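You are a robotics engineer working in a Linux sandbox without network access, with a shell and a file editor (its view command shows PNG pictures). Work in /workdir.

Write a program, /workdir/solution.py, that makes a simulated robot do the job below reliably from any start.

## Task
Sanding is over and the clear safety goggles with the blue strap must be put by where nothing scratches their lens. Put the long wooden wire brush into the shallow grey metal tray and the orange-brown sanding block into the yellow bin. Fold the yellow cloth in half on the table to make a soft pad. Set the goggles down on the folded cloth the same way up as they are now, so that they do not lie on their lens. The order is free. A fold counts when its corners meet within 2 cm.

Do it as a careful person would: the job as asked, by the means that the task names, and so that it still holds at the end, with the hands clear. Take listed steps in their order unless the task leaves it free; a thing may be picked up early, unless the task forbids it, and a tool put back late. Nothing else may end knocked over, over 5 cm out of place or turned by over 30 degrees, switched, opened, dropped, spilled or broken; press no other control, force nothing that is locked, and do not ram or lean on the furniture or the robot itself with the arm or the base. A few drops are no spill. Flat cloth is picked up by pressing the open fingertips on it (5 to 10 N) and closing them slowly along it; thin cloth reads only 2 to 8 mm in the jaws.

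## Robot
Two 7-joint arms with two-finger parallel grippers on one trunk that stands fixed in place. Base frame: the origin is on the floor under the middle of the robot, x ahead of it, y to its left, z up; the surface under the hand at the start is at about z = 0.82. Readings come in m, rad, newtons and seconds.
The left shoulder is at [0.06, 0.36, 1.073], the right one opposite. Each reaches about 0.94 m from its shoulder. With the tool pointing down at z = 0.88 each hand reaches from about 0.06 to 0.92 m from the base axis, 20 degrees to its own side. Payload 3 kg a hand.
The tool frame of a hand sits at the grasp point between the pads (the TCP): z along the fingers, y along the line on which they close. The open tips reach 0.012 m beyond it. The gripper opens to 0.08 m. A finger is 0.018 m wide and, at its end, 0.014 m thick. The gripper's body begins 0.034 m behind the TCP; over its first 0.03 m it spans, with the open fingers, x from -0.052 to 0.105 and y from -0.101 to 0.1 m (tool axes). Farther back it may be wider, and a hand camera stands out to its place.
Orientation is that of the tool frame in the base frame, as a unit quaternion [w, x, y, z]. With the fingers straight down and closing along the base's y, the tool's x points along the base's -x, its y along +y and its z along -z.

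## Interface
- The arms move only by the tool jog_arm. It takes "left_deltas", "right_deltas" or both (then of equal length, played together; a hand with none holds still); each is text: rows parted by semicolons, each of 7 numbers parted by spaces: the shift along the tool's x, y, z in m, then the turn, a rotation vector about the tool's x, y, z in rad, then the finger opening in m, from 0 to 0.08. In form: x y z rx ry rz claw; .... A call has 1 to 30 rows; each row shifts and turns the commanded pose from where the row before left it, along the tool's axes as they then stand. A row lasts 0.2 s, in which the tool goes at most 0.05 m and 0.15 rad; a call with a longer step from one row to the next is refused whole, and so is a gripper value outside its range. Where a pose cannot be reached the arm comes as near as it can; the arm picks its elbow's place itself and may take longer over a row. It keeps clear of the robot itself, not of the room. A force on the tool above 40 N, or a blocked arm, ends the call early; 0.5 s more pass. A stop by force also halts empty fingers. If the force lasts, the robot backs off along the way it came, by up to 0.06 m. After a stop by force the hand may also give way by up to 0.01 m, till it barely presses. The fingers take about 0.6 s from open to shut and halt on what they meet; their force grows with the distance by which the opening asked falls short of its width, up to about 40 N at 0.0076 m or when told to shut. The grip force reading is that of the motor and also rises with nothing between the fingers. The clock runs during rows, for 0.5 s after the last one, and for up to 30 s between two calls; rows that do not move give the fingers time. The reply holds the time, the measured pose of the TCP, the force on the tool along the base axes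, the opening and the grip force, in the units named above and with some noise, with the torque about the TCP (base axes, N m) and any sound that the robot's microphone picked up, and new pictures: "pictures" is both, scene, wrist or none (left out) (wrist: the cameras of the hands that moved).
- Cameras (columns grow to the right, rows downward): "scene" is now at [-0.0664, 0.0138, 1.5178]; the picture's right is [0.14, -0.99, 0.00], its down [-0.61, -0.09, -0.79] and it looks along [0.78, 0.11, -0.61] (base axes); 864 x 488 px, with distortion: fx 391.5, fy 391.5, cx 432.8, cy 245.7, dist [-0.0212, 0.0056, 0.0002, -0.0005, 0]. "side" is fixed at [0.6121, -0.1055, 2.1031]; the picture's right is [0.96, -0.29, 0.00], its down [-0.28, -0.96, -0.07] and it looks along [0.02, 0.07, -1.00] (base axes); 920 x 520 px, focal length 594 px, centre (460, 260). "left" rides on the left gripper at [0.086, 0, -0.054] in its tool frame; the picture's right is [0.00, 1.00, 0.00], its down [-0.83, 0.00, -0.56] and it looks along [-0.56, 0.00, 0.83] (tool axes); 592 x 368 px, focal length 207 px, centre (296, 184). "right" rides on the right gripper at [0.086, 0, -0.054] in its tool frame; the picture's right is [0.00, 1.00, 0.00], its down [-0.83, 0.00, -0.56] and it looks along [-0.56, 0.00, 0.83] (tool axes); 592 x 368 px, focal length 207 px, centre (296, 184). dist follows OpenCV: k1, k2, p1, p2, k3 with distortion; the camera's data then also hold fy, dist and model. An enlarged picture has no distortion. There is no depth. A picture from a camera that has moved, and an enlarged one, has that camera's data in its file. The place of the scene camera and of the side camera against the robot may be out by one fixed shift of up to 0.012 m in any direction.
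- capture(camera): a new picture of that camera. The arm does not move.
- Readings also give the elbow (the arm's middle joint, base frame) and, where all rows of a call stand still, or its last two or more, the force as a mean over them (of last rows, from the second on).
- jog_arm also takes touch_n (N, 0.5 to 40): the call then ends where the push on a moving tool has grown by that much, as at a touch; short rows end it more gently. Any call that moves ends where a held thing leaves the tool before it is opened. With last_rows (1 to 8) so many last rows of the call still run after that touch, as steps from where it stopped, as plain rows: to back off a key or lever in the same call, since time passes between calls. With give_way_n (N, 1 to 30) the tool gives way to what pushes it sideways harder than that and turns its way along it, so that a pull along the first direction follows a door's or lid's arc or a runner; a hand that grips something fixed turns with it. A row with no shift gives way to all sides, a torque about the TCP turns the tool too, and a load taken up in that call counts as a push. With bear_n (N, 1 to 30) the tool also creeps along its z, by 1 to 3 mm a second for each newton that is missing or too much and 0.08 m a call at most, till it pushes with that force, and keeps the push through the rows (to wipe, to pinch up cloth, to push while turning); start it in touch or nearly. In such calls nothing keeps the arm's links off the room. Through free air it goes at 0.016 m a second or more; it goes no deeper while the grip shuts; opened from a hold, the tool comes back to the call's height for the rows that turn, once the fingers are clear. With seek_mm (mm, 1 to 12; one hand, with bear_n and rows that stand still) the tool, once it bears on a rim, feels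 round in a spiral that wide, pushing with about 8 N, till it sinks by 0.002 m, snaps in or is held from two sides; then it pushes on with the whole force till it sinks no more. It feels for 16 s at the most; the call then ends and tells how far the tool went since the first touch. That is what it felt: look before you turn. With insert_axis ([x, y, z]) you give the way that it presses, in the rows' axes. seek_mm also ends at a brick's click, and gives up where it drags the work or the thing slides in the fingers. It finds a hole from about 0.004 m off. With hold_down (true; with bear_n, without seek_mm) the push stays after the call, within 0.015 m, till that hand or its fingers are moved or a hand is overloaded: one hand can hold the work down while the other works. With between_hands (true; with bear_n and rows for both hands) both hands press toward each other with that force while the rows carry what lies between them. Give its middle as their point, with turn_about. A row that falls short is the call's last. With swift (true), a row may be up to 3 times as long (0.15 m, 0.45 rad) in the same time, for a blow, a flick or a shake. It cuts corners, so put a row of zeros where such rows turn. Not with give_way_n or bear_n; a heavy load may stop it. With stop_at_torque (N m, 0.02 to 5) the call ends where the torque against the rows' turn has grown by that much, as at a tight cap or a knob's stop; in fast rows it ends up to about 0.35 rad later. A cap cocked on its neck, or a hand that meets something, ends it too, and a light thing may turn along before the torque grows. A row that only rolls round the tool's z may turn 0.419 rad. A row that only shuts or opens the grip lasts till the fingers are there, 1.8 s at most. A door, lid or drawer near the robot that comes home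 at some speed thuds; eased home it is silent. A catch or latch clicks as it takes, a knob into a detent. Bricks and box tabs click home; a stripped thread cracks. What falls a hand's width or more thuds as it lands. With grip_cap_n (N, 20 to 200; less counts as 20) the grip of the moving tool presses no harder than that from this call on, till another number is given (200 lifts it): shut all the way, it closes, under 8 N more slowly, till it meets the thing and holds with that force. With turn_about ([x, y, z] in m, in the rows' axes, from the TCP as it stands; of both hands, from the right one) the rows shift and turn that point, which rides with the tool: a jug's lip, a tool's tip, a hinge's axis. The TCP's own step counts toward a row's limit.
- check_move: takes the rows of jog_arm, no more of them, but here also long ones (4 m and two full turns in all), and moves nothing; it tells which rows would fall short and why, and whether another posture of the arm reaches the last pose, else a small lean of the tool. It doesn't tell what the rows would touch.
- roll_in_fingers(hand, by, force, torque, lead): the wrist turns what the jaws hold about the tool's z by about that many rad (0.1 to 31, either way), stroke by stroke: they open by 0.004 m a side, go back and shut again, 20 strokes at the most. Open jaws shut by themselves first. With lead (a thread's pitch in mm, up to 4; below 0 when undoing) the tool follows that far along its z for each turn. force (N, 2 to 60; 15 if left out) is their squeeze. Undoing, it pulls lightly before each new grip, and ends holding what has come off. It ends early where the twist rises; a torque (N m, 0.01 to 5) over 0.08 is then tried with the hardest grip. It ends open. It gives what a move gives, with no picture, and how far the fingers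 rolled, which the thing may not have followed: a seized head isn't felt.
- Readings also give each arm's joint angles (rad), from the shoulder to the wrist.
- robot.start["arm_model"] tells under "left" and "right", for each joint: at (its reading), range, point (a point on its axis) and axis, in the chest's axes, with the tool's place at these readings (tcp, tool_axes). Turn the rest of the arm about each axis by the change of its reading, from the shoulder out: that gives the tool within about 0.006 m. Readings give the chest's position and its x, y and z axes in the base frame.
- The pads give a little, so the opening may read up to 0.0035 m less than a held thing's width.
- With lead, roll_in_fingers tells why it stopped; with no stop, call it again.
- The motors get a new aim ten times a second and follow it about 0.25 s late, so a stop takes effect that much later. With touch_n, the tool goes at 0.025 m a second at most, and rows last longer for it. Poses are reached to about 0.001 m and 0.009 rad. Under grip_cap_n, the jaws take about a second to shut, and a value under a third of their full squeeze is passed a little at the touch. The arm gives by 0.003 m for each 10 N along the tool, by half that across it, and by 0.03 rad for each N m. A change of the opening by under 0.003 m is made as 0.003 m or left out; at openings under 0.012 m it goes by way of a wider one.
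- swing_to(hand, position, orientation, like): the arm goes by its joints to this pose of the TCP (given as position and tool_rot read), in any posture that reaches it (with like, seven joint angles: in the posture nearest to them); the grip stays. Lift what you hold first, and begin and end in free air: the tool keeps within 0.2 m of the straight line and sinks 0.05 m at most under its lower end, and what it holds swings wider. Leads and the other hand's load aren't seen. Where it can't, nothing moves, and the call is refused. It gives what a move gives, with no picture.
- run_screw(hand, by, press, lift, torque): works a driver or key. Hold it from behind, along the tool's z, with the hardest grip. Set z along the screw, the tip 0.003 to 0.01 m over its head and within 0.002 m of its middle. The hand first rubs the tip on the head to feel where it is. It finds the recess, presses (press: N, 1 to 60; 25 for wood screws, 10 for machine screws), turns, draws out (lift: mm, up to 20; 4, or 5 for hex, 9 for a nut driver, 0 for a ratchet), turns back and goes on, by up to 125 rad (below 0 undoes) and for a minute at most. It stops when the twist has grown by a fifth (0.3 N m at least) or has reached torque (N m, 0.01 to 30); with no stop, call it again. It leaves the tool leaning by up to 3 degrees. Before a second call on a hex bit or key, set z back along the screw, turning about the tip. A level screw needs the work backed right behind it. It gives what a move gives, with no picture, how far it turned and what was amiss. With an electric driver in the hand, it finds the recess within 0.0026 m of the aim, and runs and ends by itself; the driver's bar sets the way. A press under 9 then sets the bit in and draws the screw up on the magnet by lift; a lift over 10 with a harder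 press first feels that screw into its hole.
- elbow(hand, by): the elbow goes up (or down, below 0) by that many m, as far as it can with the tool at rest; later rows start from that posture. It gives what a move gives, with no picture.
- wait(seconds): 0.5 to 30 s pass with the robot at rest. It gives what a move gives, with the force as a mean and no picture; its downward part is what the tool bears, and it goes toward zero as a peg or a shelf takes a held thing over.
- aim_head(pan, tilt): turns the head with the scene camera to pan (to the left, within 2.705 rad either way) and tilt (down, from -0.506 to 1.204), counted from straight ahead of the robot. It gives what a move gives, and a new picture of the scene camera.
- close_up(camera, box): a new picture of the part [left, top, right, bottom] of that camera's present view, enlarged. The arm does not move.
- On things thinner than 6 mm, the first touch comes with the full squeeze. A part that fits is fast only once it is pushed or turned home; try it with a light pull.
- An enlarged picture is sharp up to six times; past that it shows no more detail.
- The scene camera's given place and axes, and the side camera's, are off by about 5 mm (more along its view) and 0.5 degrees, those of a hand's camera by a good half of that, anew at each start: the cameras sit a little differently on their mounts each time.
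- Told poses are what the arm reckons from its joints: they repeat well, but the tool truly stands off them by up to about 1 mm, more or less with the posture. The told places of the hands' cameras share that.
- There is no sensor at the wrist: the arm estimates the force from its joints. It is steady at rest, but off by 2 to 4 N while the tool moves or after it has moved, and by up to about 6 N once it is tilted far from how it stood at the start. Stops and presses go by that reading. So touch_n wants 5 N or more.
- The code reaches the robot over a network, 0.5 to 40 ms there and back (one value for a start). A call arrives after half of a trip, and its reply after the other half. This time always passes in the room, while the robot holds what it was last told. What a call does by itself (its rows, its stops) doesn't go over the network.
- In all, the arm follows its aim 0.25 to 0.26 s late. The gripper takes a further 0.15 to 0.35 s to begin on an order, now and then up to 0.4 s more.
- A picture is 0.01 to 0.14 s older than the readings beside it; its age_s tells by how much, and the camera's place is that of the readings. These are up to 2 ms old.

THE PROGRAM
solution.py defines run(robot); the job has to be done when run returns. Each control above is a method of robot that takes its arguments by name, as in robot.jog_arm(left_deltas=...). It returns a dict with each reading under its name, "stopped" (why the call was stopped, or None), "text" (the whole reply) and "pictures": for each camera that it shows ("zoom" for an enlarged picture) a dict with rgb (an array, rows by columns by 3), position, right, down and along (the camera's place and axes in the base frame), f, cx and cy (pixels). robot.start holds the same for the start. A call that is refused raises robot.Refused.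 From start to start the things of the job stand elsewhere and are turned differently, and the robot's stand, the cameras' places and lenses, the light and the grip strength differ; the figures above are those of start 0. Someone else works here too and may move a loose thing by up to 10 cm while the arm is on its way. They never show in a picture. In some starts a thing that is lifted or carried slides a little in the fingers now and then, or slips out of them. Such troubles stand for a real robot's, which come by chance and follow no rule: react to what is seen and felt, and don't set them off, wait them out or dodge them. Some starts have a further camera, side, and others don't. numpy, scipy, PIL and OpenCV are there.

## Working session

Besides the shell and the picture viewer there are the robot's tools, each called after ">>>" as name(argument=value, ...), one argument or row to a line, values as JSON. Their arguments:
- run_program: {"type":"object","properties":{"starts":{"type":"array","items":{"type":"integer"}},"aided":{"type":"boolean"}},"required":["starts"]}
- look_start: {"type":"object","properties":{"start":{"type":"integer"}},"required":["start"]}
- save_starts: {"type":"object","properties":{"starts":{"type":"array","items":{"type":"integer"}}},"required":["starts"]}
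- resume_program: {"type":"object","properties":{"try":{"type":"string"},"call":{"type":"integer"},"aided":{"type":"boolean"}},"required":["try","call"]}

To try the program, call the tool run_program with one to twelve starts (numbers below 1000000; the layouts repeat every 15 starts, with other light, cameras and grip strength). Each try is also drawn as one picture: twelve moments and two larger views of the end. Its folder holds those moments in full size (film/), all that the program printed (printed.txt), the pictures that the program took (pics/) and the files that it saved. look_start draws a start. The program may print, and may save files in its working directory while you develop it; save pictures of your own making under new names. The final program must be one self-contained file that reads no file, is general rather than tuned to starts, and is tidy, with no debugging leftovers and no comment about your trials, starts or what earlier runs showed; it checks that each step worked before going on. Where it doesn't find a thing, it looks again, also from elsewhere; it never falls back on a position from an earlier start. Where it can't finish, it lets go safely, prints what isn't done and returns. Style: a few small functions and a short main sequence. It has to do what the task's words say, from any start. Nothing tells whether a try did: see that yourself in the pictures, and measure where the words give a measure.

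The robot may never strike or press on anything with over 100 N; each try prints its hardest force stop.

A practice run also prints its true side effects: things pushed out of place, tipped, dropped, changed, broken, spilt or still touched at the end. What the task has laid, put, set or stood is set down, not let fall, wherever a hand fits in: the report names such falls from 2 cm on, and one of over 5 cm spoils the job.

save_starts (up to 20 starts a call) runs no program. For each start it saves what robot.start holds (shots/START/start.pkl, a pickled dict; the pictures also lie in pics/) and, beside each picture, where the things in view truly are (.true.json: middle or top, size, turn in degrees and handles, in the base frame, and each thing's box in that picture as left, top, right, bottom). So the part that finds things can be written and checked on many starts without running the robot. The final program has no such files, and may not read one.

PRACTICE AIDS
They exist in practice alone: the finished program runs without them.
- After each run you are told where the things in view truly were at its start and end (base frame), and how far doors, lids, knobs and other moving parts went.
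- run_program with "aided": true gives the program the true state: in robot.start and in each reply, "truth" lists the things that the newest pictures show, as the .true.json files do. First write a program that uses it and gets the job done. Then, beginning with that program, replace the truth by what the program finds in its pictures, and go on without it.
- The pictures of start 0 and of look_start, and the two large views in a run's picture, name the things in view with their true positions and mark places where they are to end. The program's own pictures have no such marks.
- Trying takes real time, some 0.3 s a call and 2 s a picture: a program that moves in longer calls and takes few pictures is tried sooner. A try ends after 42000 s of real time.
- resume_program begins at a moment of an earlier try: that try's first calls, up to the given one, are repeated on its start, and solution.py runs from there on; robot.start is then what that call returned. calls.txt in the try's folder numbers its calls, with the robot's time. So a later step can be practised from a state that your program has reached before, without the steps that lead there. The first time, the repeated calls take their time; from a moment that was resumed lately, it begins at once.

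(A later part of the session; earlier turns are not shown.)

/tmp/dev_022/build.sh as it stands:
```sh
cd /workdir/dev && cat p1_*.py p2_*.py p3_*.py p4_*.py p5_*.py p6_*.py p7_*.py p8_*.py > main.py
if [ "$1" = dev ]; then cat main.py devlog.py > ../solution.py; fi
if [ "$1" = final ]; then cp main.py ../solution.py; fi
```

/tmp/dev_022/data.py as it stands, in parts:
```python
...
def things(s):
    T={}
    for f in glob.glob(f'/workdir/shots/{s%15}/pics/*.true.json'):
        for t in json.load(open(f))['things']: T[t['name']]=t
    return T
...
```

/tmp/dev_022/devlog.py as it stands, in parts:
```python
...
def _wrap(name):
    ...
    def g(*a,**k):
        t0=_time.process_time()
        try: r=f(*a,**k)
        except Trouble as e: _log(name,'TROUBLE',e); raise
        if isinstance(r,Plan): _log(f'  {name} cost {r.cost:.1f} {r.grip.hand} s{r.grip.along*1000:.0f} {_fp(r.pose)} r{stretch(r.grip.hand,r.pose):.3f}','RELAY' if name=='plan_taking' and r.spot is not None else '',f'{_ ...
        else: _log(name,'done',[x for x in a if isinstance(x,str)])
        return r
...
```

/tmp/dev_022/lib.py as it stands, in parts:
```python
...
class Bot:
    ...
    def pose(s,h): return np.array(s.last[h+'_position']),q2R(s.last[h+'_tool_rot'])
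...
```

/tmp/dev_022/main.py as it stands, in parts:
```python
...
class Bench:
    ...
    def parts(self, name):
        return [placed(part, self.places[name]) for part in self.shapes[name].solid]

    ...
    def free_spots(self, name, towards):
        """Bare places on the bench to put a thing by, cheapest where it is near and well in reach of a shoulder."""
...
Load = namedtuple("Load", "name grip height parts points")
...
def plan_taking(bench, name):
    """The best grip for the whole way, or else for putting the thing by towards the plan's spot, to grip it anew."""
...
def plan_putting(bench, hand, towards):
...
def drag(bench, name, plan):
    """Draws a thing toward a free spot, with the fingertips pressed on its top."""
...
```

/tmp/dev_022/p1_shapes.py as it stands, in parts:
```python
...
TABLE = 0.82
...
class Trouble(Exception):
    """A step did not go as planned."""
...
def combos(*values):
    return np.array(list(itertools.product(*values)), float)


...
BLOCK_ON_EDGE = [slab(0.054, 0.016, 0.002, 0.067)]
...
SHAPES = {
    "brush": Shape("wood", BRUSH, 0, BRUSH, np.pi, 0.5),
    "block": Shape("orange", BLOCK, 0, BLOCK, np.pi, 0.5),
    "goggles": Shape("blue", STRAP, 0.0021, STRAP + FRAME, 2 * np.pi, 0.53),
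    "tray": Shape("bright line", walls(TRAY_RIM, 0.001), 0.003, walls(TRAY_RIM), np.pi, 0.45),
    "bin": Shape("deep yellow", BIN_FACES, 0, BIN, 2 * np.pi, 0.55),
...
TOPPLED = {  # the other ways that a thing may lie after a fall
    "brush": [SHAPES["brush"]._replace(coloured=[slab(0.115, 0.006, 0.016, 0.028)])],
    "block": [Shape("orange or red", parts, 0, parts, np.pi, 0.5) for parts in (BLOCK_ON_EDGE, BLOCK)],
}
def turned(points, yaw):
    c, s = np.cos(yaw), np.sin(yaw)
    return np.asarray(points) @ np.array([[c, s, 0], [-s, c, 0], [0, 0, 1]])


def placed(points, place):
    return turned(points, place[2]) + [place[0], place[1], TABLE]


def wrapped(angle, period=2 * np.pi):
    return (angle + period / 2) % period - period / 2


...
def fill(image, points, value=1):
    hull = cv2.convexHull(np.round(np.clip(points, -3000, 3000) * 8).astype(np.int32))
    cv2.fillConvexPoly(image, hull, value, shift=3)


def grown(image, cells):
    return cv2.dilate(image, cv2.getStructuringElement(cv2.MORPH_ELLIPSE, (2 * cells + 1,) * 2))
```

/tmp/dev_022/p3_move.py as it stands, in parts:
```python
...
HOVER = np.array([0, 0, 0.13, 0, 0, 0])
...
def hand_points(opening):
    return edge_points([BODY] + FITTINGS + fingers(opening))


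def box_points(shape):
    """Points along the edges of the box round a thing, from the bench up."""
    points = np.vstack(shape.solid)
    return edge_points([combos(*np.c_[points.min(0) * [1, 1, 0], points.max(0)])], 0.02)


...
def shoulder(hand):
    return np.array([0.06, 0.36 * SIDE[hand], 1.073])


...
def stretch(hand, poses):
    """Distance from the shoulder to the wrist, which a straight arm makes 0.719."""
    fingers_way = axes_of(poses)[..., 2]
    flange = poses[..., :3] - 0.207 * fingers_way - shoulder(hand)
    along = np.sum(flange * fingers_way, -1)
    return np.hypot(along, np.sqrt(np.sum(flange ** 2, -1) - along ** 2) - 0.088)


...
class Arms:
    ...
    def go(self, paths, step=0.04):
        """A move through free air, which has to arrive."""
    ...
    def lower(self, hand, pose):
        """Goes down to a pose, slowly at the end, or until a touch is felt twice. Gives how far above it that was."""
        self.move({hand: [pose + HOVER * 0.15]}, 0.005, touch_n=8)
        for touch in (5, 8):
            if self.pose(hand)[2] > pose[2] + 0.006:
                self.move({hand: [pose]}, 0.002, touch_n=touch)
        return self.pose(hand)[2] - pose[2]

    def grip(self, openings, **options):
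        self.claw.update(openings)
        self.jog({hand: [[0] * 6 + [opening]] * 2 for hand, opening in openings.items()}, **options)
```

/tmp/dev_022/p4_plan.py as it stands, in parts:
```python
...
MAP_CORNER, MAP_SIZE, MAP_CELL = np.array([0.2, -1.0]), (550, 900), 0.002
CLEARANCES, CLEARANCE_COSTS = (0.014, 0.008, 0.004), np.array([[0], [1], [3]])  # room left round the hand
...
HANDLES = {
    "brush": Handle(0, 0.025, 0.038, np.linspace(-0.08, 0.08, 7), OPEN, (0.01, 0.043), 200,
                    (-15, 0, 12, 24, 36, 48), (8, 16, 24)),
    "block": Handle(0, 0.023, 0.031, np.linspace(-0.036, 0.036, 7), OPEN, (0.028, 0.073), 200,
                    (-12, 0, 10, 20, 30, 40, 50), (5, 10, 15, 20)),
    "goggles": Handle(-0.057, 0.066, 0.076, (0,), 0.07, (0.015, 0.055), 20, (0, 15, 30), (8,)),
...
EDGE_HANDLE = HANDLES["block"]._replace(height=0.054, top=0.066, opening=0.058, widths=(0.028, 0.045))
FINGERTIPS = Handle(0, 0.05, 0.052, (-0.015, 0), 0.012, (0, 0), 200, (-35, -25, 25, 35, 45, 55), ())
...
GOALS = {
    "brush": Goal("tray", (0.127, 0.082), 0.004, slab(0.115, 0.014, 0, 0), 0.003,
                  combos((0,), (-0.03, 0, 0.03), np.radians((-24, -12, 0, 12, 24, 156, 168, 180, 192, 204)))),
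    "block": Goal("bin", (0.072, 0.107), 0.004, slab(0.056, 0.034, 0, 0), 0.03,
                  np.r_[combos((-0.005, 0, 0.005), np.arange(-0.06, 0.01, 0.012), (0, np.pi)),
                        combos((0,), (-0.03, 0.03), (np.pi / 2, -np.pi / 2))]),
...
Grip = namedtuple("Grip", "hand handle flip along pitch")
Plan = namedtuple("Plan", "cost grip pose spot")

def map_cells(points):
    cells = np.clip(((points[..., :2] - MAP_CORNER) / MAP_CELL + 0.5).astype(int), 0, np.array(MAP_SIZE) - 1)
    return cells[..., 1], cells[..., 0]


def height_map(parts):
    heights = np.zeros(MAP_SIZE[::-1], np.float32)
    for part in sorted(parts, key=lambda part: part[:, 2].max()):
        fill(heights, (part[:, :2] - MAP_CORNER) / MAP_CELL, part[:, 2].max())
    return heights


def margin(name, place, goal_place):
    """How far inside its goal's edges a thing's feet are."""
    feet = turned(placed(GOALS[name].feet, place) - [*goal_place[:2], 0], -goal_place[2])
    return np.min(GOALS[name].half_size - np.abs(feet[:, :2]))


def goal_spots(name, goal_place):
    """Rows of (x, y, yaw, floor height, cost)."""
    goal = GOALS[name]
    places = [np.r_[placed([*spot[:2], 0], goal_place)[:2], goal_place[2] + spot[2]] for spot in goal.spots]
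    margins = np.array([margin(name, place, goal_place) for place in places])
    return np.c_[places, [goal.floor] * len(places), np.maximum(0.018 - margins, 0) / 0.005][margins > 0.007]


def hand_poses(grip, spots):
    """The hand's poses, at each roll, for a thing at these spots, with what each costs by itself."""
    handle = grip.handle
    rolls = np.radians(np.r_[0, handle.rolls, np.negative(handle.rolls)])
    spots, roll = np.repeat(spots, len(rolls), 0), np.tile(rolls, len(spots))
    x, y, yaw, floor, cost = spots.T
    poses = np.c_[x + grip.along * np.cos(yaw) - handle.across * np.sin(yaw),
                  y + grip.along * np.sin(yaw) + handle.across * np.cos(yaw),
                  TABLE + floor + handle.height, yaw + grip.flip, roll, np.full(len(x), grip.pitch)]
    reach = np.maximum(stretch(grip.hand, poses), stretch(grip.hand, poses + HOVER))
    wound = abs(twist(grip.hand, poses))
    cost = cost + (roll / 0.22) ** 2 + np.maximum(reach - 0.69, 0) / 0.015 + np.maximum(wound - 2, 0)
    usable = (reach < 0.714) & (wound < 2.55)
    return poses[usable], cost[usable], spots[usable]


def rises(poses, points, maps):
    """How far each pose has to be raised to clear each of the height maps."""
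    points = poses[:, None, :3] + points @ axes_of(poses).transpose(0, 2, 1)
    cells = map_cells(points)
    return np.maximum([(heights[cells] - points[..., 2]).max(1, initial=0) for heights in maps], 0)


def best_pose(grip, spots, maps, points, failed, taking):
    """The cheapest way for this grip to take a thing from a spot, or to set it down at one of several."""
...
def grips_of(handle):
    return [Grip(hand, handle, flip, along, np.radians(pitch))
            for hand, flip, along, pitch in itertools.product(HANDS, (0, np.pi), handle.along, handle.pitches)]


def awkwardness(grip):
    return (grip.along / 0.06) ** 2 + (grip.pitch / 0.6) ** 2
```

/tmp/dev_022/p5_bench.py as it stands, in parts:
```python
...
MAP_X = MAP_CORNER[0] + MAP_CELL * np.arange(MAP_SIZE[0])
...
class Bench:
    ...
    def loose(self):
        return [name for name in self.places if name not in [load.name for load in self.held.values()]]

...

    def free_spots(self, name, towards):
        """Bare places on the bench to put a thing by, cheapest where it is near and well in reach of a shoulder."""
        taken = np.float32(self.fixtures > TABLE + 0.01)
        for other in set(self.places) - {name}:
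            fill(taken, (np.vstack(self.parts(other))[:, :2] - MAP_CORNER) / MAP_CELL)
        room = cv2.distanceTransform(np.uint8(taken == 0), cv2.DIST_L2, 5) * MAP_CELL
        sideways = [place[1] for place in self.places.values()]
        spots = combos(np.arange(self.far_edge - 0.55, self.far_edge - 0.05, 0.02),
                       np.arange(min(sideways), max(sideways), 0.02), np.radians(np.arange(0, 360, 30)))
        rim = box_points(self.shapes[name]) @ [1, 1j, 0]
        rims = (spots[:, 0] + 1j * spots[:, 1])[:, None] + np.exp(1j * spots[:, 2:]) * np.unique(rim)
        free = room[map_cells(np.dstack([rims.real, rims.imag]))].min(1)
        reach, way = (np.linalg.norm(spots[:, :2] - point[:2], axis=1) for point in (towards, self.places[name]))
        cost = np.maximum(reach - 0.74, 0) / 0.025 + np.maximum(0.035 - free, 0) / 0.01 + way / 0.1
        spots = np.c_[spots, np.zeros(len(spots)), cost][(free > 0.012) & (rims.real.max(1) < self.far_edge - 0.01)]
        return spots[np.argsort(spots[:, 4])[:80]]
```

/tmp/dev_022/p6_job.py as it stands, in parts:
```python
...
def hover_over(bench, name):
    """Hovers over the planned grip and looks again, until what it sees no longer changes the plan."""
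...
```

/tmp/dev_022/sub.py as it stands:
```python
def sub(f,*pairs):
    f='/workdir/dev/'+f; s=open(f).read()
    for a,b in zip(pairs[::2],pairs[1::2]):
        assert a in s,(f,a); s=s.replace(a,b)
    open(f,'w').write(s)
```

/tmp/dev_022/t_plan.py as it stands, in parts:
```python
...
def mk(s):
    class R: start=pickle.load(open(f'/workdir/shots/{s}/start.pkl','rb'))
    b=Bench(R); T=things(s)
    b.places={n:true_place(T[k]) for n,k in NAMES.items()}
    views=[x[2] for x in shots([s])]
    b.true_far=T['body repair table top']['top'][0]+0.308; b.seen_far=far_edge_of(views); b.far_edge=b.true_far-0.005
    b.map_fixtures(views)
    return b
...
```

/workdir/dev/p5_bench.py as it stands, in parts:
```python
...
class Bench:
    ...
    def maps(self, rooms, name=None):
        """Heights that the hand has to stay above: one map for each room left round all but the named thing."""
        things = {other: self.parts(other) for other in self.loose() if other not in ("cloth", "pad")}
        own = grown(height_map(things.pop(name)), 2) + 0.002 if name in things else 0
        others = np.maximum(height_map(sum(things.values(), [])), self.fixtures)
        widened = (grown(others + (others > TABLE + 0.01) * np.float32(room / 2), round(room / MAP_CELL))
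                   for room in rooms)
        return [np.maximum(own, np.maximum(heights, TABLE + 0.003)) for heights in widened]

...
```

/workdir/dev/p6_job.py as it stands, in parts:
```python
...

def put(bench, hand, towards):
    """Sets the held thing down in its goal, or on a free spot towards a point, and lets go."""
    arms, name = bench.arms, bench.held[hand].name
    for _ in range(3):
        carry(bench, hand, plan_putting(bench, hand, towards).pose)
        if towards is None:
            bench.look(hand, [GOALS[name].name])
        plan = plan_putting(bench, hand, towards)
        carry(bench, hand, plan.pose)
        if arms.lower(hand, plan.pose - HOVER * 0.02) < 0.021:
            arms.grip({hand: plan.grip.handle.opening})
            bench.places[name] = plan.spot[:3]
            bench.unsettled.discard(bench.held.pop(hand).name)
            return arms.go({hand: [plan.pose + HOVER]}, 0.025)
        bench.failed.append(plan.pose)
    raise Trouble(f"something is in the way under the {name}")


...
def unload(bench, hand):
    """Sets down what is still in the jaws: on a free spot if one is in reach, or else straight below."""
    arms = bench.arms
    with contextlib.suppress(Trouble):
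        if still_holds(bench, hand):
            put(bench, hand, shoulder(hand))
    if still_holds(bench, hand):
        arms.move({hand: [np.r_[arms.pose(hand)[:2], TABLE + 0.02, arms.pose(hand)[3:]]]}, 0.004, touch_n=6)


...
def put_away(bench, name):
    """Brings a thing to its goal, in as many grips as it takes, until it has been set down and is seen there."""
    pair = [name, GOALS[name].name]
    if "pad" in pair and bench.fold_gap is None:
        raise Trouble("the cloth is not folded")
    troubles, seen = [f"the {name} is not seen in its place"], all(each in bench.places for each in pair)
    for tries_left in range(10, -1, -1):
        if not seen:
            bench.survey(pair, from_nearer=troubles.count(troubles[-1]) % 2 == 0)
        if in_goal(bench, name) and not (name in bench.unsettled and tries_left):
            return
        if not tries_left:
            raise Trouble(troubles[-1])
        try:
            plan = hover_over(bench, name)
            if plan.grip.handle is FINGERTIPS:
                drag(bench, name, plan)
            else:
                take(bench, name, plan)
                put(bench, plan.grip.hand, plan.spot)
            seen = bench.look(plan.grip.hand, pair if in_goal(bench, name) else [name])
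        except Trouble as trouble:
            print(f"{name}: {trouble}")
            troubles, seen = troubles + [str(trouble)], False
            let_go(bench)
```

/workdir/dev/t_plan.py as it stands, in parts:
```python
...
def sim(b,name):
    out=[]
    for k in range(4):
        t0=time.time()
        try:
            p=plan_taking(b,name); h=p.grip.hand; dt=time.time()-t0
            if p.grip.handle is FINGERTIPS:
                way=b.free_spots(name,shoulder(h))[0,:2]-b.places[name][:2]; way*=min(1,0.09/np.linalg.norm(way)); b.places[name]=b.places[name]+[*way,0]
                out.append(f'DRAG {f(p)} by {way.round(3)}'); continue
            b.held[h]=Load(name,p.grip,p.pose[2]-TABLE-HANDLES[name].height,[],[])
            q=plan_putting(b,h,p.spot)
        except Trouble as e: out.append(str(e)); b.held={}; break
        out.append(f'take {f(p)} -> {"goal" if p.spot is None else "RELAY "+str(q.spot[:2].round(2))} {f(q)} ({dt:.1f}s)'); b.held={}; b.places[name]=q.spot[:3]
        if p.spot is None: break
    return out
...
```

```bash
cd /workdir && cat dev/data.py; cat > dev/t_near.py <<'E'
"""Block at random places close to the bin: is there a way to the goal?"""
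import sys,collections; sys.path.insert(0,'/workdir/dev')
from t_plan import *
def samples(b,n,rng,shape):
    out=[]; binp=b.places['bin']
    others=[o for o in b.places if o not in('block','cloth')]
    taken=np.float32(b.fixtures>TABLE+0.01)
    for o in others: fill(taken,(np.vstack(b.parts(o))[:,:2]-MAP_CORNER)/MAP_CELL)
    onlybin=np.zeros_like(taken); fill(onlybin,(np.vstack(b.parts('bin'))[:,:2]-MAP_CORNER)/MAP_CELL)
    room=cv2.distanceTransform(np.uint8(taken==0),cv2.DIST_L2,5)*MAP_CELL; rb=cv2.distanceTransform(np.uint8(onlybin==0),cv2.DIST_L2,5)*MAP_CELL
    pts=box_points(shape)
    while len(out)<n:
        p=np.r_[binp[:2]+rng.uniform(-.25,.25,2),rng.uniform(0,np.pi)]; P=placed(pts,p)
        if room[map_cells(P)].min()>0.002 and rb[map_cells(P)].min()<0.05 and P[:,0].max()<b.far_edge and p[1]>binp[1]-0.05: out.append((p,rb[map_cells(P)].min()))
    return out
def simulate(b,name):
    out=[]
    for k in range(6):
        try:
            p=plan_taking(b,name); h=p.grip.hand
            if p.grip.handle is FINGERTIPS:
                way=drag_way(b,name,p) if 'drag_way' in globals() else (lambda w:w*min(1,0.09/np.linalg.norm(w)))(b.free_spots(name,shoulder(h))[0,:2]-b.places[name][:2])
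                b.places[name]=b.places[name]+[*way[:2],0]; out.append(f'drag({np.degrees(wrapped(p.pose[[3,5,4]])).round().astype(int).tolist()},{(way[:2]*1000).round().astype(int).tolist()})'); continue
            b.held[h]=Load(name,p.grip,p.pose[2]-TABLE-p.grip.handle.height,[],[])
            q=plan_putting(b,h,p.spot)
        except Trouble as e: b.held={}; return False,out+[str(e)]
        b.held={}; b.places[name]=q.spot[:3]; out.append('goal' if p.spot is None else 'relay')
        if p.spot is None: return True,out
    return False,out
if __name__=='__main__':
    tot=collections.Counter()
    for s in eval(sys.argv[1]):
        b=mk(s); rng=np.random.default_rng(s); shape=TOPPLED['block'][0] if len(sys.argv)>3 else SHAPES['block']; b.shapes['block']=shape
        for p,gap in samples(b,int(sys.argv[2]),rng,shape):
            b.places['block']=p.copy(); t0=time.time(); ok,out=simulate(b,'block'); tot[ok]+=1
            if not ok or any('drag' in o for o in out): print(s,p.round(3),f'gap {gap*1000:.0f}',ok,*out,f'{time.time()-t0:.0f}s',flush=True)
    print(tot)
E
(timeout 550 python3 dev/t_near.py 'range(0,8)' 8 > /tmp/n1.txt 2>&1 &) ; timeout 550 python3 dev/t_near.py 'range(8,15)' 8 > /tmp/n2.txt 2>&1; sleep 20; cat /tmp/n1.txt /tmp/n2.txt
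```

```text
import sys,glob,pickle,json,os,time; sys.path.insert(0,'/workdir/dev')
import lib, main as M
from main import *
NAMES={'brush':'wire brush','block':'sanding block','goggles':'safety goggles','tray':'plug tray','bin':'parts bin','cloth':'polishing cloth'}
def locate(view,name,*a): return M.locate(view,SHAPES[name] if isinstance(name,str) else name,*a)
def things(s):
    T={}
    for f in glob.glob(f'/workdir/shots/{s%15}/pics/*.true.json'):
        for t in json.load(open(f))['things']: T[t['name']]=t
    return T
def true_place(t): return np.array([*t['centre'][:2],np.radians(t.get('yaw',-1))])
def hiding(pose,width,parts=()): return [pose[:3]+p@axes_of(pose).T for p in [BODY]+fingers(width)+list(parts)]
ALL=list(range(15))+list(range(100,140))
def shots(starts=ALL,hands=HANDS):
    for s in starts:
        class R: start=pickle.load(open(f'/workdir/shots/{s}/start.pkl','rb'))
        a=Arms(R); T=things(s)
        for h in hands:
            p=R.start['pictures'][h]
            yield f'{s}{h[0]}',p,View(p,grey_of(p),hiding(a.pose(h),.08)),T
def run_views(run,keep=lambda v:True):
    d=glob.glob(f'/workdir/runs/{run}*')[0]; V=pickle.load(open(d+'/views.pkl','rb')); P=[p for p in sorted(glob.glob(d+'/pics/*.png')) if '/000_' not in p]
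    for v,f in zip(V,P):
        if not keep(v): continue
        p=lib.load(f[:-4]); hid=v.get('hiding') or hiding(v['pose'],v['width'],v['held'].get(v['hand'],(0,()))[1])
        yield f"{run}:{v['n']}:{os.path.basename(f)[:-4]}",p,View(p,v['grey'],hid),v['truth'],v
def pixels(view,pts):
    r=(pts-view.eye)@view.camera.T; return r[:,:2]/r[:,2:]
def visible(view,name,place):
    px=pixels(view,placed(np.vstack(SHAPES[name].coloured),place)).round().astype(int)
    ok=(px[:,0]>=0)&(px[:,0]<592)&(px[:,1]>=0)&(px[:,1]<368)
    return view.clear[px[ok,1],px[ok,0]].sum()/len(px)
0 [ 0.882 -0.167  1.444] gap 15 True drag([13, -25, 0],[-79, 2]) goal 0s
1 [ 0.931 -0.154  2.282] gap 15 False no hand reaches the block 0s
1 [ 0.941 -0.171  1.98 ] gap 6 False no hand reaches the block 0s
1 [ 0.855 -0.139  1.206] gap 9 False no hand reaches the block 0s
1 [ 0.89  -0.109  0.731] gap 35 False no hand reaches the block 0s
3 [ 0.875 -0.123  1.346] gap 8 False no hand reaches the block 0s
3 [ 0.891 -0.139  0.044] gap 16 False no hand reaches the block 0s
3 [ 0.714 -0.149  1.232] gap 8 True drag([-38, -25, 0],[-61, 6]) goal 0s
3 [ 0.778 -0.156  0.14 ] gap 16 True drag([144, 55, 0],[-14, 89]) goal 1s
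4 [ 0.812 -0.202  0.115] gap 36 False no hand reaches the block 0s
4 [ 0.743 -0.258  1.574] gap 4 True drag([9, -35, 0],[30, 77]) goal 0s
4 [ 0.862 -0.181  0.992] gap 48 False no hand reaches the block 0s
5 [ 0.919 -0.329  1.619] gap 25 True drag([2, -25, 0],[-90, 4]) goal 1s
5 [ 0.856 -0.34   2.956] gap 20 False no hand reaches the block 0s
5 [ 0.896 -0.322  1.517] gap 23 False no hand reaches the block 0s
6 [ 0.923 -0.159  3.059] gap 34 False no hand reaches the block 0s
6 [ 0.912 -0.138  0.495] gap 41 True drag([-165, 35, 0],[-82, 37]) goal 0s
6 [ 0.898 -0.121  2.993] gap 42 True drag([16, -25, 0],[-85, 29]) goal 0s
6 [ 0.885 -0.162  1.866] gap 13 False no hand reaches the block 0s
6 [ 0.933 -0.22   2.75 ] gap 10 False no hand reaches the block 0s
6 [ 0.888 -0.14   1.9  ] gap 31 False no hand reaches the block 0s
7 [ 0.675 -0.255  0.63 ] gap 11 True drag([10, -25, 0],[-12, 4]) goal 0s
7 [ 0.687 -0.265  0.944] gap 9 True drag([-45, -35, 0],[-48, 76]) goal 0s
Counter({True: 50, False: 14})
8 [ 0.85  -0.06   1.977] gap 48 True drag([21, -25, 0],[-88, -20]) goal 1s
8 [ 0.863 -0.096  1.937] gap 12 True drag([150, 45, 0],[-65, 62]) goal 1s
9 [ 0.753 -0.131  3.132] gap 6 True drag([-35, -25, 0],[-33, 84]) goal 1s
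/workdir/dev/t_near.py:22: RuntimeWarning: divide by zero encountered in scalar divide
  way=drag_way(b,name,p) if 'drag_way' in globals() else (lambda w:w*min(1,0.09/np.linalg.norm(w)))(b.free_spots(name,shoulder(h))[0,:2]-b.places[name][:2])
10 [ 0.703 -0.336  1.342] gap 14 False drag([2, -25, 0],[-20, -5]) drag([2, -25, 0],[0, 0]) drag([2, -25, 0],[0, 0]) drag([2, -25, 0],[0, 0]) drag([2, -25, 0],[0, 0]) drag([2, -25, 0],[0, 0]) 1s
11 [ 0.913 -0.234  1.306] gap 46 False no hand reaches the block 0s
11 [ 0.904 -0.262  0.441] gap 28 False no hand reaches the block 0s
11 [ 0.916 -0.264  1.791] gap 18 False no hand reaches the block 0s
11 [ 0.903 -0.26   0.831] gap 20 False no hand reaches the block 0s
13 [ 0.758 -0.293  0.99 ] gap 18 False relay relay relay relay relay relay 3s
14 [ 0.886 -0.232  1.665] gap 20 True drag([9, -25, 0],[-89, 11]) goal 0s
14 [ 0.718 -0.383  1.235] gap 4 False drag([-2, -35, 0],[-4, 90]) relay relay relay relay relay 4s
14 [ 0.741 -0.29   0.65 ] gap 4 False drag([6, -35, 0],[-8, 12]) drag([7, -25, 0],[0, 0]) drag([7, -25, 0],[0, 0]) drag([7, -25, 0],[0, 0]) drag([7, -25, 0],[0, 0]) drag([7, -25, 0],[0, 0]) 0s
14 [ 0.72  -0.328  1.114] gap 26 False drag([3, -25, 0],[-7, 50]) relay relay relay relay relay 4s
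Counter({True: 47, False: 9})
```

```bash
cd /workdir/dev && python3 - <<'E'
from sub import sub
s=open('p5_bench.py').read(); i=s.index('    def free_spots(')
s=s[:i]+'''    def room(self, name, places):
        """How far the thing would be from all others and from the far edge, at each of these places."""
        taken = np.uint8((self.fixtures > TABLE + 0.01) | (MAP_X > self.far_edge))
        for other in set(self.places) - {name}:
            fill(taken, (np.vstack(self.parts(other))[:, :2] - MAP_CORNER) / MAP_CELL)
        room = cv2.distanceTransform(1 - taken, cv2.DIST_L2, 5) - cv2.distanceTransform(taken, cv2.DIST_L2, 5)
        rim = np.unique(box_points(self.shapes[name]) @ [1, 1j, 0])
        rims = places[..., :1] + 1j * places[..., 1:2] + np.exp(1j * places[..., 2:3]) * rim
        return MAP_CELL * room[map_cells(np.stack([rims.real, rims.imag], -1))].min(-1)

    def free_spots(self, name, hand):
        """Bare places on the bench to put a thing by, cheapest where it is near and well in this hand's reach."""
        sideways = [place[1] for place in self.places.values()]
        spots = combos(np.arange(self.far_edge - 0.55, self.far_edge - 0.05, 0.02),
                       np.arange(min(sideways), max(sideways), 0.02), np.radians(np.arange(0, 360, 30)))
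        room = self.room(name, spots)
        reach, way = (np.linalg.norm(spots[:, :2] - point[:2], axis=1) for point in (shoulder(hand), self.places[name]))
        cost = np.maximum(reach - 0.74, 0) / 0.025 + np.maximum(0.035 - room, 0) / 0.01 + way / 0.1
        return cheapest_spots(np.c_[spots, np.zeros(len(spots)), cost][room > 0.012], 800)


'''
open('p5_bench.py','w').write(s)
sub('p4_plan.py','''def hand_poses(grip, spots):''','''def cheapest_spots(spots, count):
    return spots[np.argsort(spots[:, 4])[:count]]


def hand_poses(grip, spots):''')
E
cat p6_job.py | sed -n 1,125p; tail -5 p4_plan.py | cat -A | tail -5; tail -3 p2_see.py | cat -A; head -3 p3_move.py | cat -A;  head -3 p5_bench.py | cat -A; head -3 p6_job.py | cat -A
```

```text
# ---------------------------------------------------------------- taking and putting

Load = namedtuple("Load", "name grip height parts points")


def planner(bench, name, handle):
    """Gives a function that finds a grip's best pose at some spots, on the bench as it now is."""
    maps, points = bench.maps(CLEARANCES, name), hand_points(handle.opening)
    return lambda grip, spots, taking=False: best_pose(grip, spots, maps, points, bench.failed, taking)


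def ways_to_take(bench, name, grips):
    """The plans for those of the grips that can be had, best first. Mere fingertips lean out toward the thing."""
    best, (x, y, yaw), plans = planner(bench, name, grips[0].handle), bench.places[name], []
    for grip in grips:
        out = (x, y) - shoulder(grip.hand)[:2]
        heading = np.arctan2(out[1], out[0]) if grip.handle is FINGERTIPS else yaw
        plan = best(grip, np.array([[x, y, heading, 0, 0]]), taking=True)
        plans.append(plan._replace(cost=plan.cost + awkwardness(grip)))
    return sorted((plan for plan in plans if np.isfinite(plan.cost)), key=lambda plan: plan.cost)


def plan_dragging(bench, name):
    plans = ways_to_take(bench, name, grips_of(FINGERTIPS))
    if not plans or margin(name, bench.places[name], bench.places[GOALS[name].name]) > -0.07:
        raise Trouble(f"no hand reaches the {name}")
    return plans[0]


def plan_taking(bench, name):
    """The best grip for the whole way, or else for putting the thing by towards the plan's spot, to grip it anew."""
    handle = EDGE_HANDLE if bench.shapes[name].solid is BLOCK_ON_EDGE else HANDLES[name]
    best, grips = planner(bench, name, handle), grips_of(handle)
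    takes, there = ways_to_take(bench, name, grips), goal_spots(name, bench.places[GOALS[name].name])
    if not takes:
        return plan_dragging(bench, name)

    def cheapest(plans, spots):
        return min((plan._replace(cost=plan.cost + best(plan.grip, spots).cost) for plan in plans),
                   key=lambda plan: plan.cost)

    direct = cheapest(takes, there)
    if direct.cost > 7:
        last = min((best(grip, there) for grip in grips), key=lambda plan: plan.cost + awkwardness(plan.grip))
        if not np.isfinite(last.cost):
            raise Trouble(f"no pose reaches the {GOALS[name].name}")
        relay = cheapest(takes[:25], bench.free_spots(name, shoulder(last.grip.hand)))
        if relay.cost + last.cost + awkwardness(last.grip) + 3 < direct.cost:
            return relay._replace(spot=shoulder(last.grip.hand))
    return direct._replace(spot=None) if np.isfinite(direct.cost) else plan_dragging(bench, name)


def plan_putting(bench, hand, towards):
    load = bench.held[hand]
    if towards is None:
        spots = goal_spots(load.name, bench.places[GOALS[load.name].name])
    else:
        spots = bench.free_spots(load.name, towards)
    spots[:, 3] += load.height
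    plan = planner(bench, load.name, load.grip.handle)(load.grip, spots)
    if not np.isfinite(plan.cost):
        raise Trouble(f"no pose to set the {load.name} down")
    return plan


def hover_over(bench, name):
    """Hovers over the planned grip and looks again, until what it sees no longer changes the plan."""
    arms, plan = bench.arms, plan_taking(bench, name)
    for _ in range(4):
        hand, shape = plan.grip.hand, bench.shapes[name]
        arms.travel({OTHER[hand]: WATCH[OTHER[hand]]})
        arms.travel({hand: plan.pose + HOVER})
        if not bench.look(hand, [name]):
            bench.failed.append(plan.pose)
            raise Trouble(f"the {name} is not seen from above")
        for same in ways_to_take(bench, name, [plan.grip]):
            if close(same.pose, plan.pose, 0.025, 0.3) and bench.shapes[name] is shape:
                arms.claw[hand] = plan.grip.handle.opening
                arms.go({hand: [same.pose + HOVER]})
                return plan._replace(pose=same.pose)
        plan = plan_taking(bench, name)
    raise Trouble("the plan keeps changing")


def drag(bench, name, plan):
    """Draws a thing toward a free spot, with the fingertips pressed on its top."""
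    arms, hand = bench.arms, plan.grip.hand
    way = bench.free_spots(name, shoulder(hand))[0, :2] - bench.places[name][:2]
    way = np.r_[way * min(1, 0.09 / np.linalg.norm(way)), 0, 0, 0, 0]
    if not 0.003 < arms.lower(hand, plan.pose - HOVER * 0.08) < 0.02:
        raise Trouble(f"the fingertips did not land on the {name}")
    pressed = arms.pose(hand) - HOVER * 0.015
    arms.move({hand: [pressed, pressed + way]}, 0.006)
    arms.go({hand: [pressed + way + HOVER]}, 0.025)


def take(bench, name, plan):
    """Goes down, grips the thing and checks that it is in the jaws."""
    arms, hand, handle = bench.arms, plan.grip.hand, plan.grip.handle
    short = arms.lower(hand, plan.pose)
    if short > 0.015:
        bench.failed.append(plan.pose)
        raise Trouble(f"the hand met something on its way down to the {name}")
    arms.grip({hand: 0}, grip_cap_n=handle.squeeze)
    if not handle.widths[0] < arms.width(hand) < handle.widths[1]:
        raise Trouble(f"the jaws missed the {name}")
    level = plan.pose * [1, 1, 1, 1, 0, 1] + [0, 0, short, 0, 0, 0]
    box = placed(box_points(bench.shapes[name]), bench.places[name])
    *parts, points = [(part - level[:3]) @ axes_of(level) for part in bench.parts(name) + [box]]
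    bench.held[hand] = Load(name, plan.grip, level[2] - TABLE - handle.height, parts, points)
    bench.unsettled.add(name)


def carry(bench, hand, pose):
    """Brings the load over a pose by the way that lets it stay lowest, just clear of what stands there."""
    load, start, maps = bench.held[hand], bench.arms.pose(hand), bench.maps([0.02])
    points, ways = np.r_[hand_points(load.grip.handle.opening), load.points], []
    for reach in (0.68, 0.74, 0.8, 0.62):
        way = spaced([route(hand, start, pose, reach)], 0.027)[0] * [1, 1, 0, 1, 1, 1]
        heights = np.maximum(rises(way, points, maps)[0] + 0.013, pose[2] + 0.021)
        rows = np.arange(len(way))
        way[:, 2] = np.max(np.minimum(heights, pose[2] + 0.14) - 0.027 * abs(rows - rows[:, None]), axis=1)
        ways.append((np.sum(heights - pose[2]) + 9 * (stretch(hand, way).max() > 0.714), way))
$
$
def awkwardness(grip):$
    return (grip.along / 0.06) ** 2 + (grip.pitch / 0.6) ** 2$
$
    best = max(rivals, key=lambda fit: fit.covered)$
    place = np.r_[best.place[:2], near[2] + wrapped(best.place[2] - near[2], shape.period)]$
    return best._replace(quality=best.quality * (place[0] < far_edge - 0.02), place=place)$
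$
# ---------------------------------------------------------------- moving$
$
$
$
# ---------------------------------------------------------------- the bench$
$
$
# ---------------------------------------------------------------- taking and putting$
```

```bash
cd /workdir/dev && python3 dev/t_plan.py 2>/dev/null; (cd /tmp/dev_022 && sed -i 's#/workdir/dev#/tmp/dev_022#' t_plan.py data.py && timeout 250 python3 t_plan.py 'range(15)' block,brush > /tmp/plan_old.txt 2>&1 &) ; python3 - <<'E'
from sub import sub
sub('p5_bench.py','''        things = {other: self.parts(other) for other in self.loose() if other not in ("cloth", "pad")}
        own = grown(height_map(things.pop(name)), 2) + 0.002 if name in things else 0
        others = np.maximum(height_map(sum(things.values(), [])), self.fixtures)
''','''        parts = [part for other in self.loose() if other not in (name, "cloth", "pad") for part in self.parts(other)]
        others = np.maximum(height_map(parts), self.fixtures)
''','''[np.maximum(own, np.maximum(heights, TABLE + 0.003)) for heights in widened]''','''[np.maximum(heights, TABLE + 0.003) for heights in widened]''')
sub('p4_plan.py','''Plan = namedtuple("Plan", "cost grip pose spot")''','''Plan = namedtuple("Plan", "cost grip pose spot relay", defaults=[None])  # relay: spots to put it by on, for a new grip''',
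'''    return (grip.along / 0.06) ** 2 + (grip.pitch / 0.6) ** 2

''','''    return (grip.along / 0.06) ** 2 + (grip.pitch / 0.6) ** 2
''')
s=open('p3_move.py').read(); open('p3_move.py','w').write('\n'+s)
s=open('p6_job.py').read()
a=s.index('def planner('); b=s.index('def hover_over(')
s=s[:a]+'''def handle_of(bench, name):
    return EDGE_HANDLE if bench.shapes[name].solid is BLOCK_ON_EDGE else HANDLES[name]


def planner(bench, name, handle, own_heights=0):
    """Gives a function that finds a grip's best pose at some spots, among the other things as they now stand."""
    maps = [np.maximum(heights, own_heights) for heights in bench.maps(CLEARANCES, name)]
    points = hand_points(handle.opening)
    return lambda grip, spots, taking=False: best_pose(grip, spots, maps, points, bench.failed, taking)


def ranked(plans):
    """The plans that can be had, best first, with their grips' awkwardness counted in."""
    plans = [plan._replace(cost=plan.cost + awkwardness(plan.grip)) for plan in plans if np.isfinite(plan.cost)]
    return sorted(plans, key=lambda plan: plan.cost)


def ways_to_take(bench, name, grips):
    """Plans for taking a thing where it lies. Mere fingertips can be set on it at any yaw."""
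    handle, (x, y, yaw) = grips[0].handle, bench.places[name]
    best = planner(bench, name, handle, grown(height_map(bench.parts(name)), 2) + 0.002)
    spots = combos((x,), (y,), np.radians(np.arange(-90, 90, 15)) if handle is FINGERTIPS else (yaw,), (0,), (0,))
    return ranked(best(grip, spots, taking=True) for grip in grips)


def relay_spots(bench, name, grip):
    """Free spots from which this grip can take the thing."""
    best, spots = planner(bench, name, grip.handle), bench.free_spots(name, grip.hand)
    spots[:, 4] = [best(grip, spot[None], taking=True).cost for spot in spots]
    return cheapest_spots(spots, 80)


def plan_dragging(bench, name):
    plans = ways_to_take(bench, name, grips_of(FINGERTIPS))
    if not plans or margin(name, bench.places[name], bench.places[GOALS[name].name]) > -0.07:
        raise Trouble(f"no hand reaches the {name}")
    return plans[0]


def plan_taking(bench, name):
    """The best grip for the whole way, or else for putting the thing by to grip it anew, or else for dragging it."""
    grips = grips_of(handle_of(bench, name))
    best, takes = planner(bench, name, grips[0].handle), ways_to_take(bench, name, grips)
    if not takes:
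        return plan_dragging(bench, name)

    def cheapest(plans, spots):
        return min((plan._replace(cost=plan.cost + best(plan.grip, spots).cost) for plan in plans),
                   key=lambda plan: plan.cost)

    there = goal_spots(name, bench.places[GOALS[name].name])
    direct = cheapest(takes, there)
    if direct.cost > 7:
        lasts = ranked(best(grip, there) for grip in grips)
        if not lasts:
            raise Trouble(f"no pose reaches the {GOALS[name].name}")
        spots = relay_spots(bench, name, lasts[0].grip)
        relay = cheapest(takes[:25], spots)
        if relay.cost + lasts[0].cost + 2.5 < direct.cost:
            return relay._replace(relay=spots)
    return direct if np.isfinite(direct.cost) else plan_dragging(bench, name)


def plan_putting(bench, hand, spots):
    load = bench.held[hand]
    if spots is None:
        spots = goal_spots(load.name, bench.places[GOALS[load.name].name])
    plan = planner(bench, load.name, load.grip.handle)(load.grip, spots + [0, 0, 0, load.height, 0])
    if not np.isfinite(plan.cost):
        raise Trouble(f"no pose to set the {load.name} down")
    return plan


def drag_way(bench, name, plan):
    """The straight and free shift after which the thing is best gripped, or else lies nearest the shoulder."""
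    hand, place = plan.grip.hand, bench.places[name]
    shifts = np.array([[np.r_[turned([length, 0, 0], yaw), 0, 0, 0] for yaw in np.radians(np.arange(0, 360, 15))]
                       for length in np.arange(0, 0.11, 0.02)])
    poses, places = plan.pose + shifts, place + shifts[..., :3]
    room = bench.room(name, places)
    rise = rises(np.vstack(poses), hand_points(FINGERTIPS.opening), bench.maps([0.004], name)).reshape(room.shape)
    free = (room > min(room[0, 0], 0.01) - 0.003) & (rise < 0.001) & (stretch(hand, poses + HOVER) < 0.714)
    reach = np.linalg.norm(places[..., :2] - shoulder(hand)[:2], axis=-1)
    cost = np.maximum(reach - 0.74, 0) / 0.025 + np.maximum(0.06 - room, 0) / 0.01
    spots = np.dstack([places, 0 * cost, cost])[1:][np.logical_and.accumulate(free)[1:]]
    if not len(spots):
        bench.failed.append(plan.pose)
        raise Trouble(f"no room to drag the {name}")
    best = planner(bench, name, handle_of(bench, name))
    takes = ranked(best(grip, spots, taking=True) for grip in grips_of(handle_of(bench, name)._replace(along=(0,))))
    return np.r_[(takes[0].spot if takes else cheapest_spots(spots, 1)[0])[:2] - place[:2], 0, 0, 0, 0]


'''+s[b:]
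open('p6_job.py','w').write(s)
sub('p6_job.py','''    """Draws a thing toward a free spot, with the fingertips pressed on its top."""
    arms, hand = bench.arms, plan.grip.hand
    way = bench.free_spots(name, shoulder(hand))[0, :2] - bench.places[name][:2]
    way = np.r_[way * min(1, 0.09 / np.linalg.norm(way)), 0, 0, 0, 0]
    if not 0.003 < arms.lower(hand, plan.pose - HOVER * 0.08) < 0.02:
''','''    """Draws a thing to where it can be gripped, with the fingertips pressed on its top."""
    arms, hand, way = bench.arms, plan.grip.hand, drag_way(bench, name, plan)
    if not 0.003 < arms.lower(hand, plan.pose - HOVER * 0.08) < 0.02:
        bench.failed.append(plan.pose)
''',
'''def put(bench, hand, towards):
    """Sets the held thing down in its goal, or on a free spot towards a point, and lets go."""''','''def put(bench, hand, spots):
    """Sets the held thing down on one of these spots, or without any in its goal, and lets go."""''',
'plan_putting(bench, hand, towards).pose','plan_putting(bench, hand, spots).pose','if towards is None:','if spots is None:','plan = plan_putting(bench, hand, towards)','plan = plan_putting(bench, hand, spots)',
'put(bench, hand, shoulder(hand))','put(bench, hand, bench.free_spots(bench.held[hand].name, hand))',
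'put(bench, plan.grip.hand, plan.spot)','put(bench, plan.grip.hand, plan.relay)')
sub('t_plan.py',"way=b.free_spots(name,shoulder(h))[0,:2]-b.places[name][:2]; way*=min(1,0.09/np.linalg.norm(way));","way=drag_way(b,name,p)[:2];",'p.spot','p.relay','q.relay','q.spot') if False else None
s=open('t_plan.py').read().replace("way=b.free_spots(name,shoulder(h))[0,:2]-b.places[name][:2]; way*=min(1,0.09/np.linalg.norm(way));","way=drag_way(b,name,p)[:2];").replace('p.spot','p.relay'); open('t_plan.py','w').write(s)
s=open('t_near.py').read().replace('p.spot','p.relay'); open('t_near.py','w').write(s)
s=open('devlog.py').read().replace("r.spot is not None","r.relay is not None"); open('devlog.py','w').write(s)
E
cd /workdir && sh dev/build.sh && timeout 300 python3 dev/t_plan.py 'range(15)' block,brush > /tmp/plan_new.txt 2>&1; diff <(sed 's/ ([0-9.]*s)//' /tmp/plan_old.txt) <(sed 's/ ([0-9.]*s)//' /tmp/plan_new.txt); grep RELAY /tmp/plan_new.txt
```

```text
11c11,12
<    block take  7.1 r s 36 ypr [-17. -12.   5.] z 29 r0.702 -> goal  2.6 r s 36 ypr [101. -12.  -5.] z 33 r0.610
---
>    block take  3.6 r s 24 ypr [163.  30.   5.] z 23 r0.693 -> RELAY [ 0.77 -0.06]  2.4 r s 24 ypr [-180.   30.    0.] z 23 r0.585
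>    block take  1.0 r s-36 ypr [-180.   10.    0.] z 23 r0.687 -> goal  0.4 r s-36 ypr [101.  10.   0.] z 27 r0.629
35,36c36,37
<    block take  3.6 r s 24 ypr [-177.   30.    0.] z 23 r0.685 -> RELAY [ 0.82 -0.22]  2.5 r s 24 ypr [120.  30.   0.] z 23 r0.659
<    block take 10.8 r s 12 ypr [-60.  10.   5.] z 23 r0.681 -> goal 10.5 r s 12 ypr [ 92.  10. -20.] z 39 r0.712
---
>    block take  3.7 r s 24 ypr [-177.   30.    0.] z 23 r0.685 -> RELAY [ 0.82 -0.22]  2.5 r s 24 ypr [150.  30.   0.] z 23 r0.607
>    block take 10.6 r s-12 ypr [150.  10.   0.] z 23 r0.672 -> goal 10.5 r s-12 ypr [ 92.  10. -20.] z 39 r0.712
42,47c43,61
<    block DRAG  1.7 r s-15 ypr [ 18. -35.   0.] z 52 r0.692 by [-0.089 -0.015]
<    block take  5.6 r s-36 ypr [-57.   0.   5.] z 23 r0.691 -> goal  4.4 r s-36 ypr [ 75.   0. -15.] z 29 r0.704
<    brush take  2.6 l s-53 ypr [-14. -15.   0.] z 25 r0.628 -> goal  1.6 l s-53 ypr [-90. -15.   8.] z 29 r0.685
< == 14 far err -0.003
<    block take  1.2 r s 36 ypr [97.  0.  0.] z 23 r0.616 -> goal  0.8 r s 36 ypr [-24.   0.   0.] z 29 r0.658
<    brush take  3.6 l s 53 ypr [ 21. -15.  -8.] z 25 r0.697 -> goal  1.6 l s 53 ypr [-90. -15.   8.] z 29 r0.683
---
> Traceback (most recent call last):
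>   File "/workdir/dev/t_plan.py", line 32, in <module>
>     for o in sim(b,name): print('  ',name[:5],o)
>              ~~~^^^^^^^^
>   File "/workdir/dev/t_plan.py", line 19, in sim
>     way=drag_way(b,name,p)[:2]; b.places[name]=b.places[name]+[*way,0]
>         ~~~~~~~~^^^^^^^^^^
>   File "/workdir/dev/main.py", line 779, in drag_way
>     free = (room > min(room[0, 0], 0.01) - 0.003) & (rise < 0.001) & (stretch(hand, poses + HOVER) < 0.714)
>                                                                       ~~~~~~~^^^^^^^^^^^^^^^^^^^^^
>   File "/workdir/dev/main.py", line 320, in stretch
>     fingers_way = axes_of(poses)[..., 2]
>                   ~~~~~~~^^^^^^^
>   File "/workdir/dev/main.py", line 300, in axes_of
>     return Rotation.from_euler("ZXY", poses[..., 3:]).as_matrix() @ DOWN
>            ~~~~~~~~~~~~~~~~~~~^^^^^^^^^^^^^^^^^^^^^^^
>   File "scipy/spatial/transform/_rotation.pyx", line 1428, in scipy.spatial.transform._rotation.Rotation.from_euler
>   File "scipy/spatial/transform/_rotation.pyx", line 541, in scipy.spatial.transform._rotation._format_angles
> ValueError: Expected `angles` to be at most 2-dimensional with width equal to number of axes specified, got (6, 24, 3) for shape
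   block take  3.6 r s 24 ypr [163.  30.   5.] z 23 r0.693 -> RELAY [ 0.77 -0.06]  2.4 r s 24 ypr [-180.   30.    0.] z 23 r0.585 (1.5s)
   block take  3.7 r s 24 ypr [-177.   30.    0.] z 23 r0.685 -> RELAY [ 0.82 -0.22]  2.5 r s 24 ypr [150.  30.   0.] z 23 r0.607 (0.8s)
```

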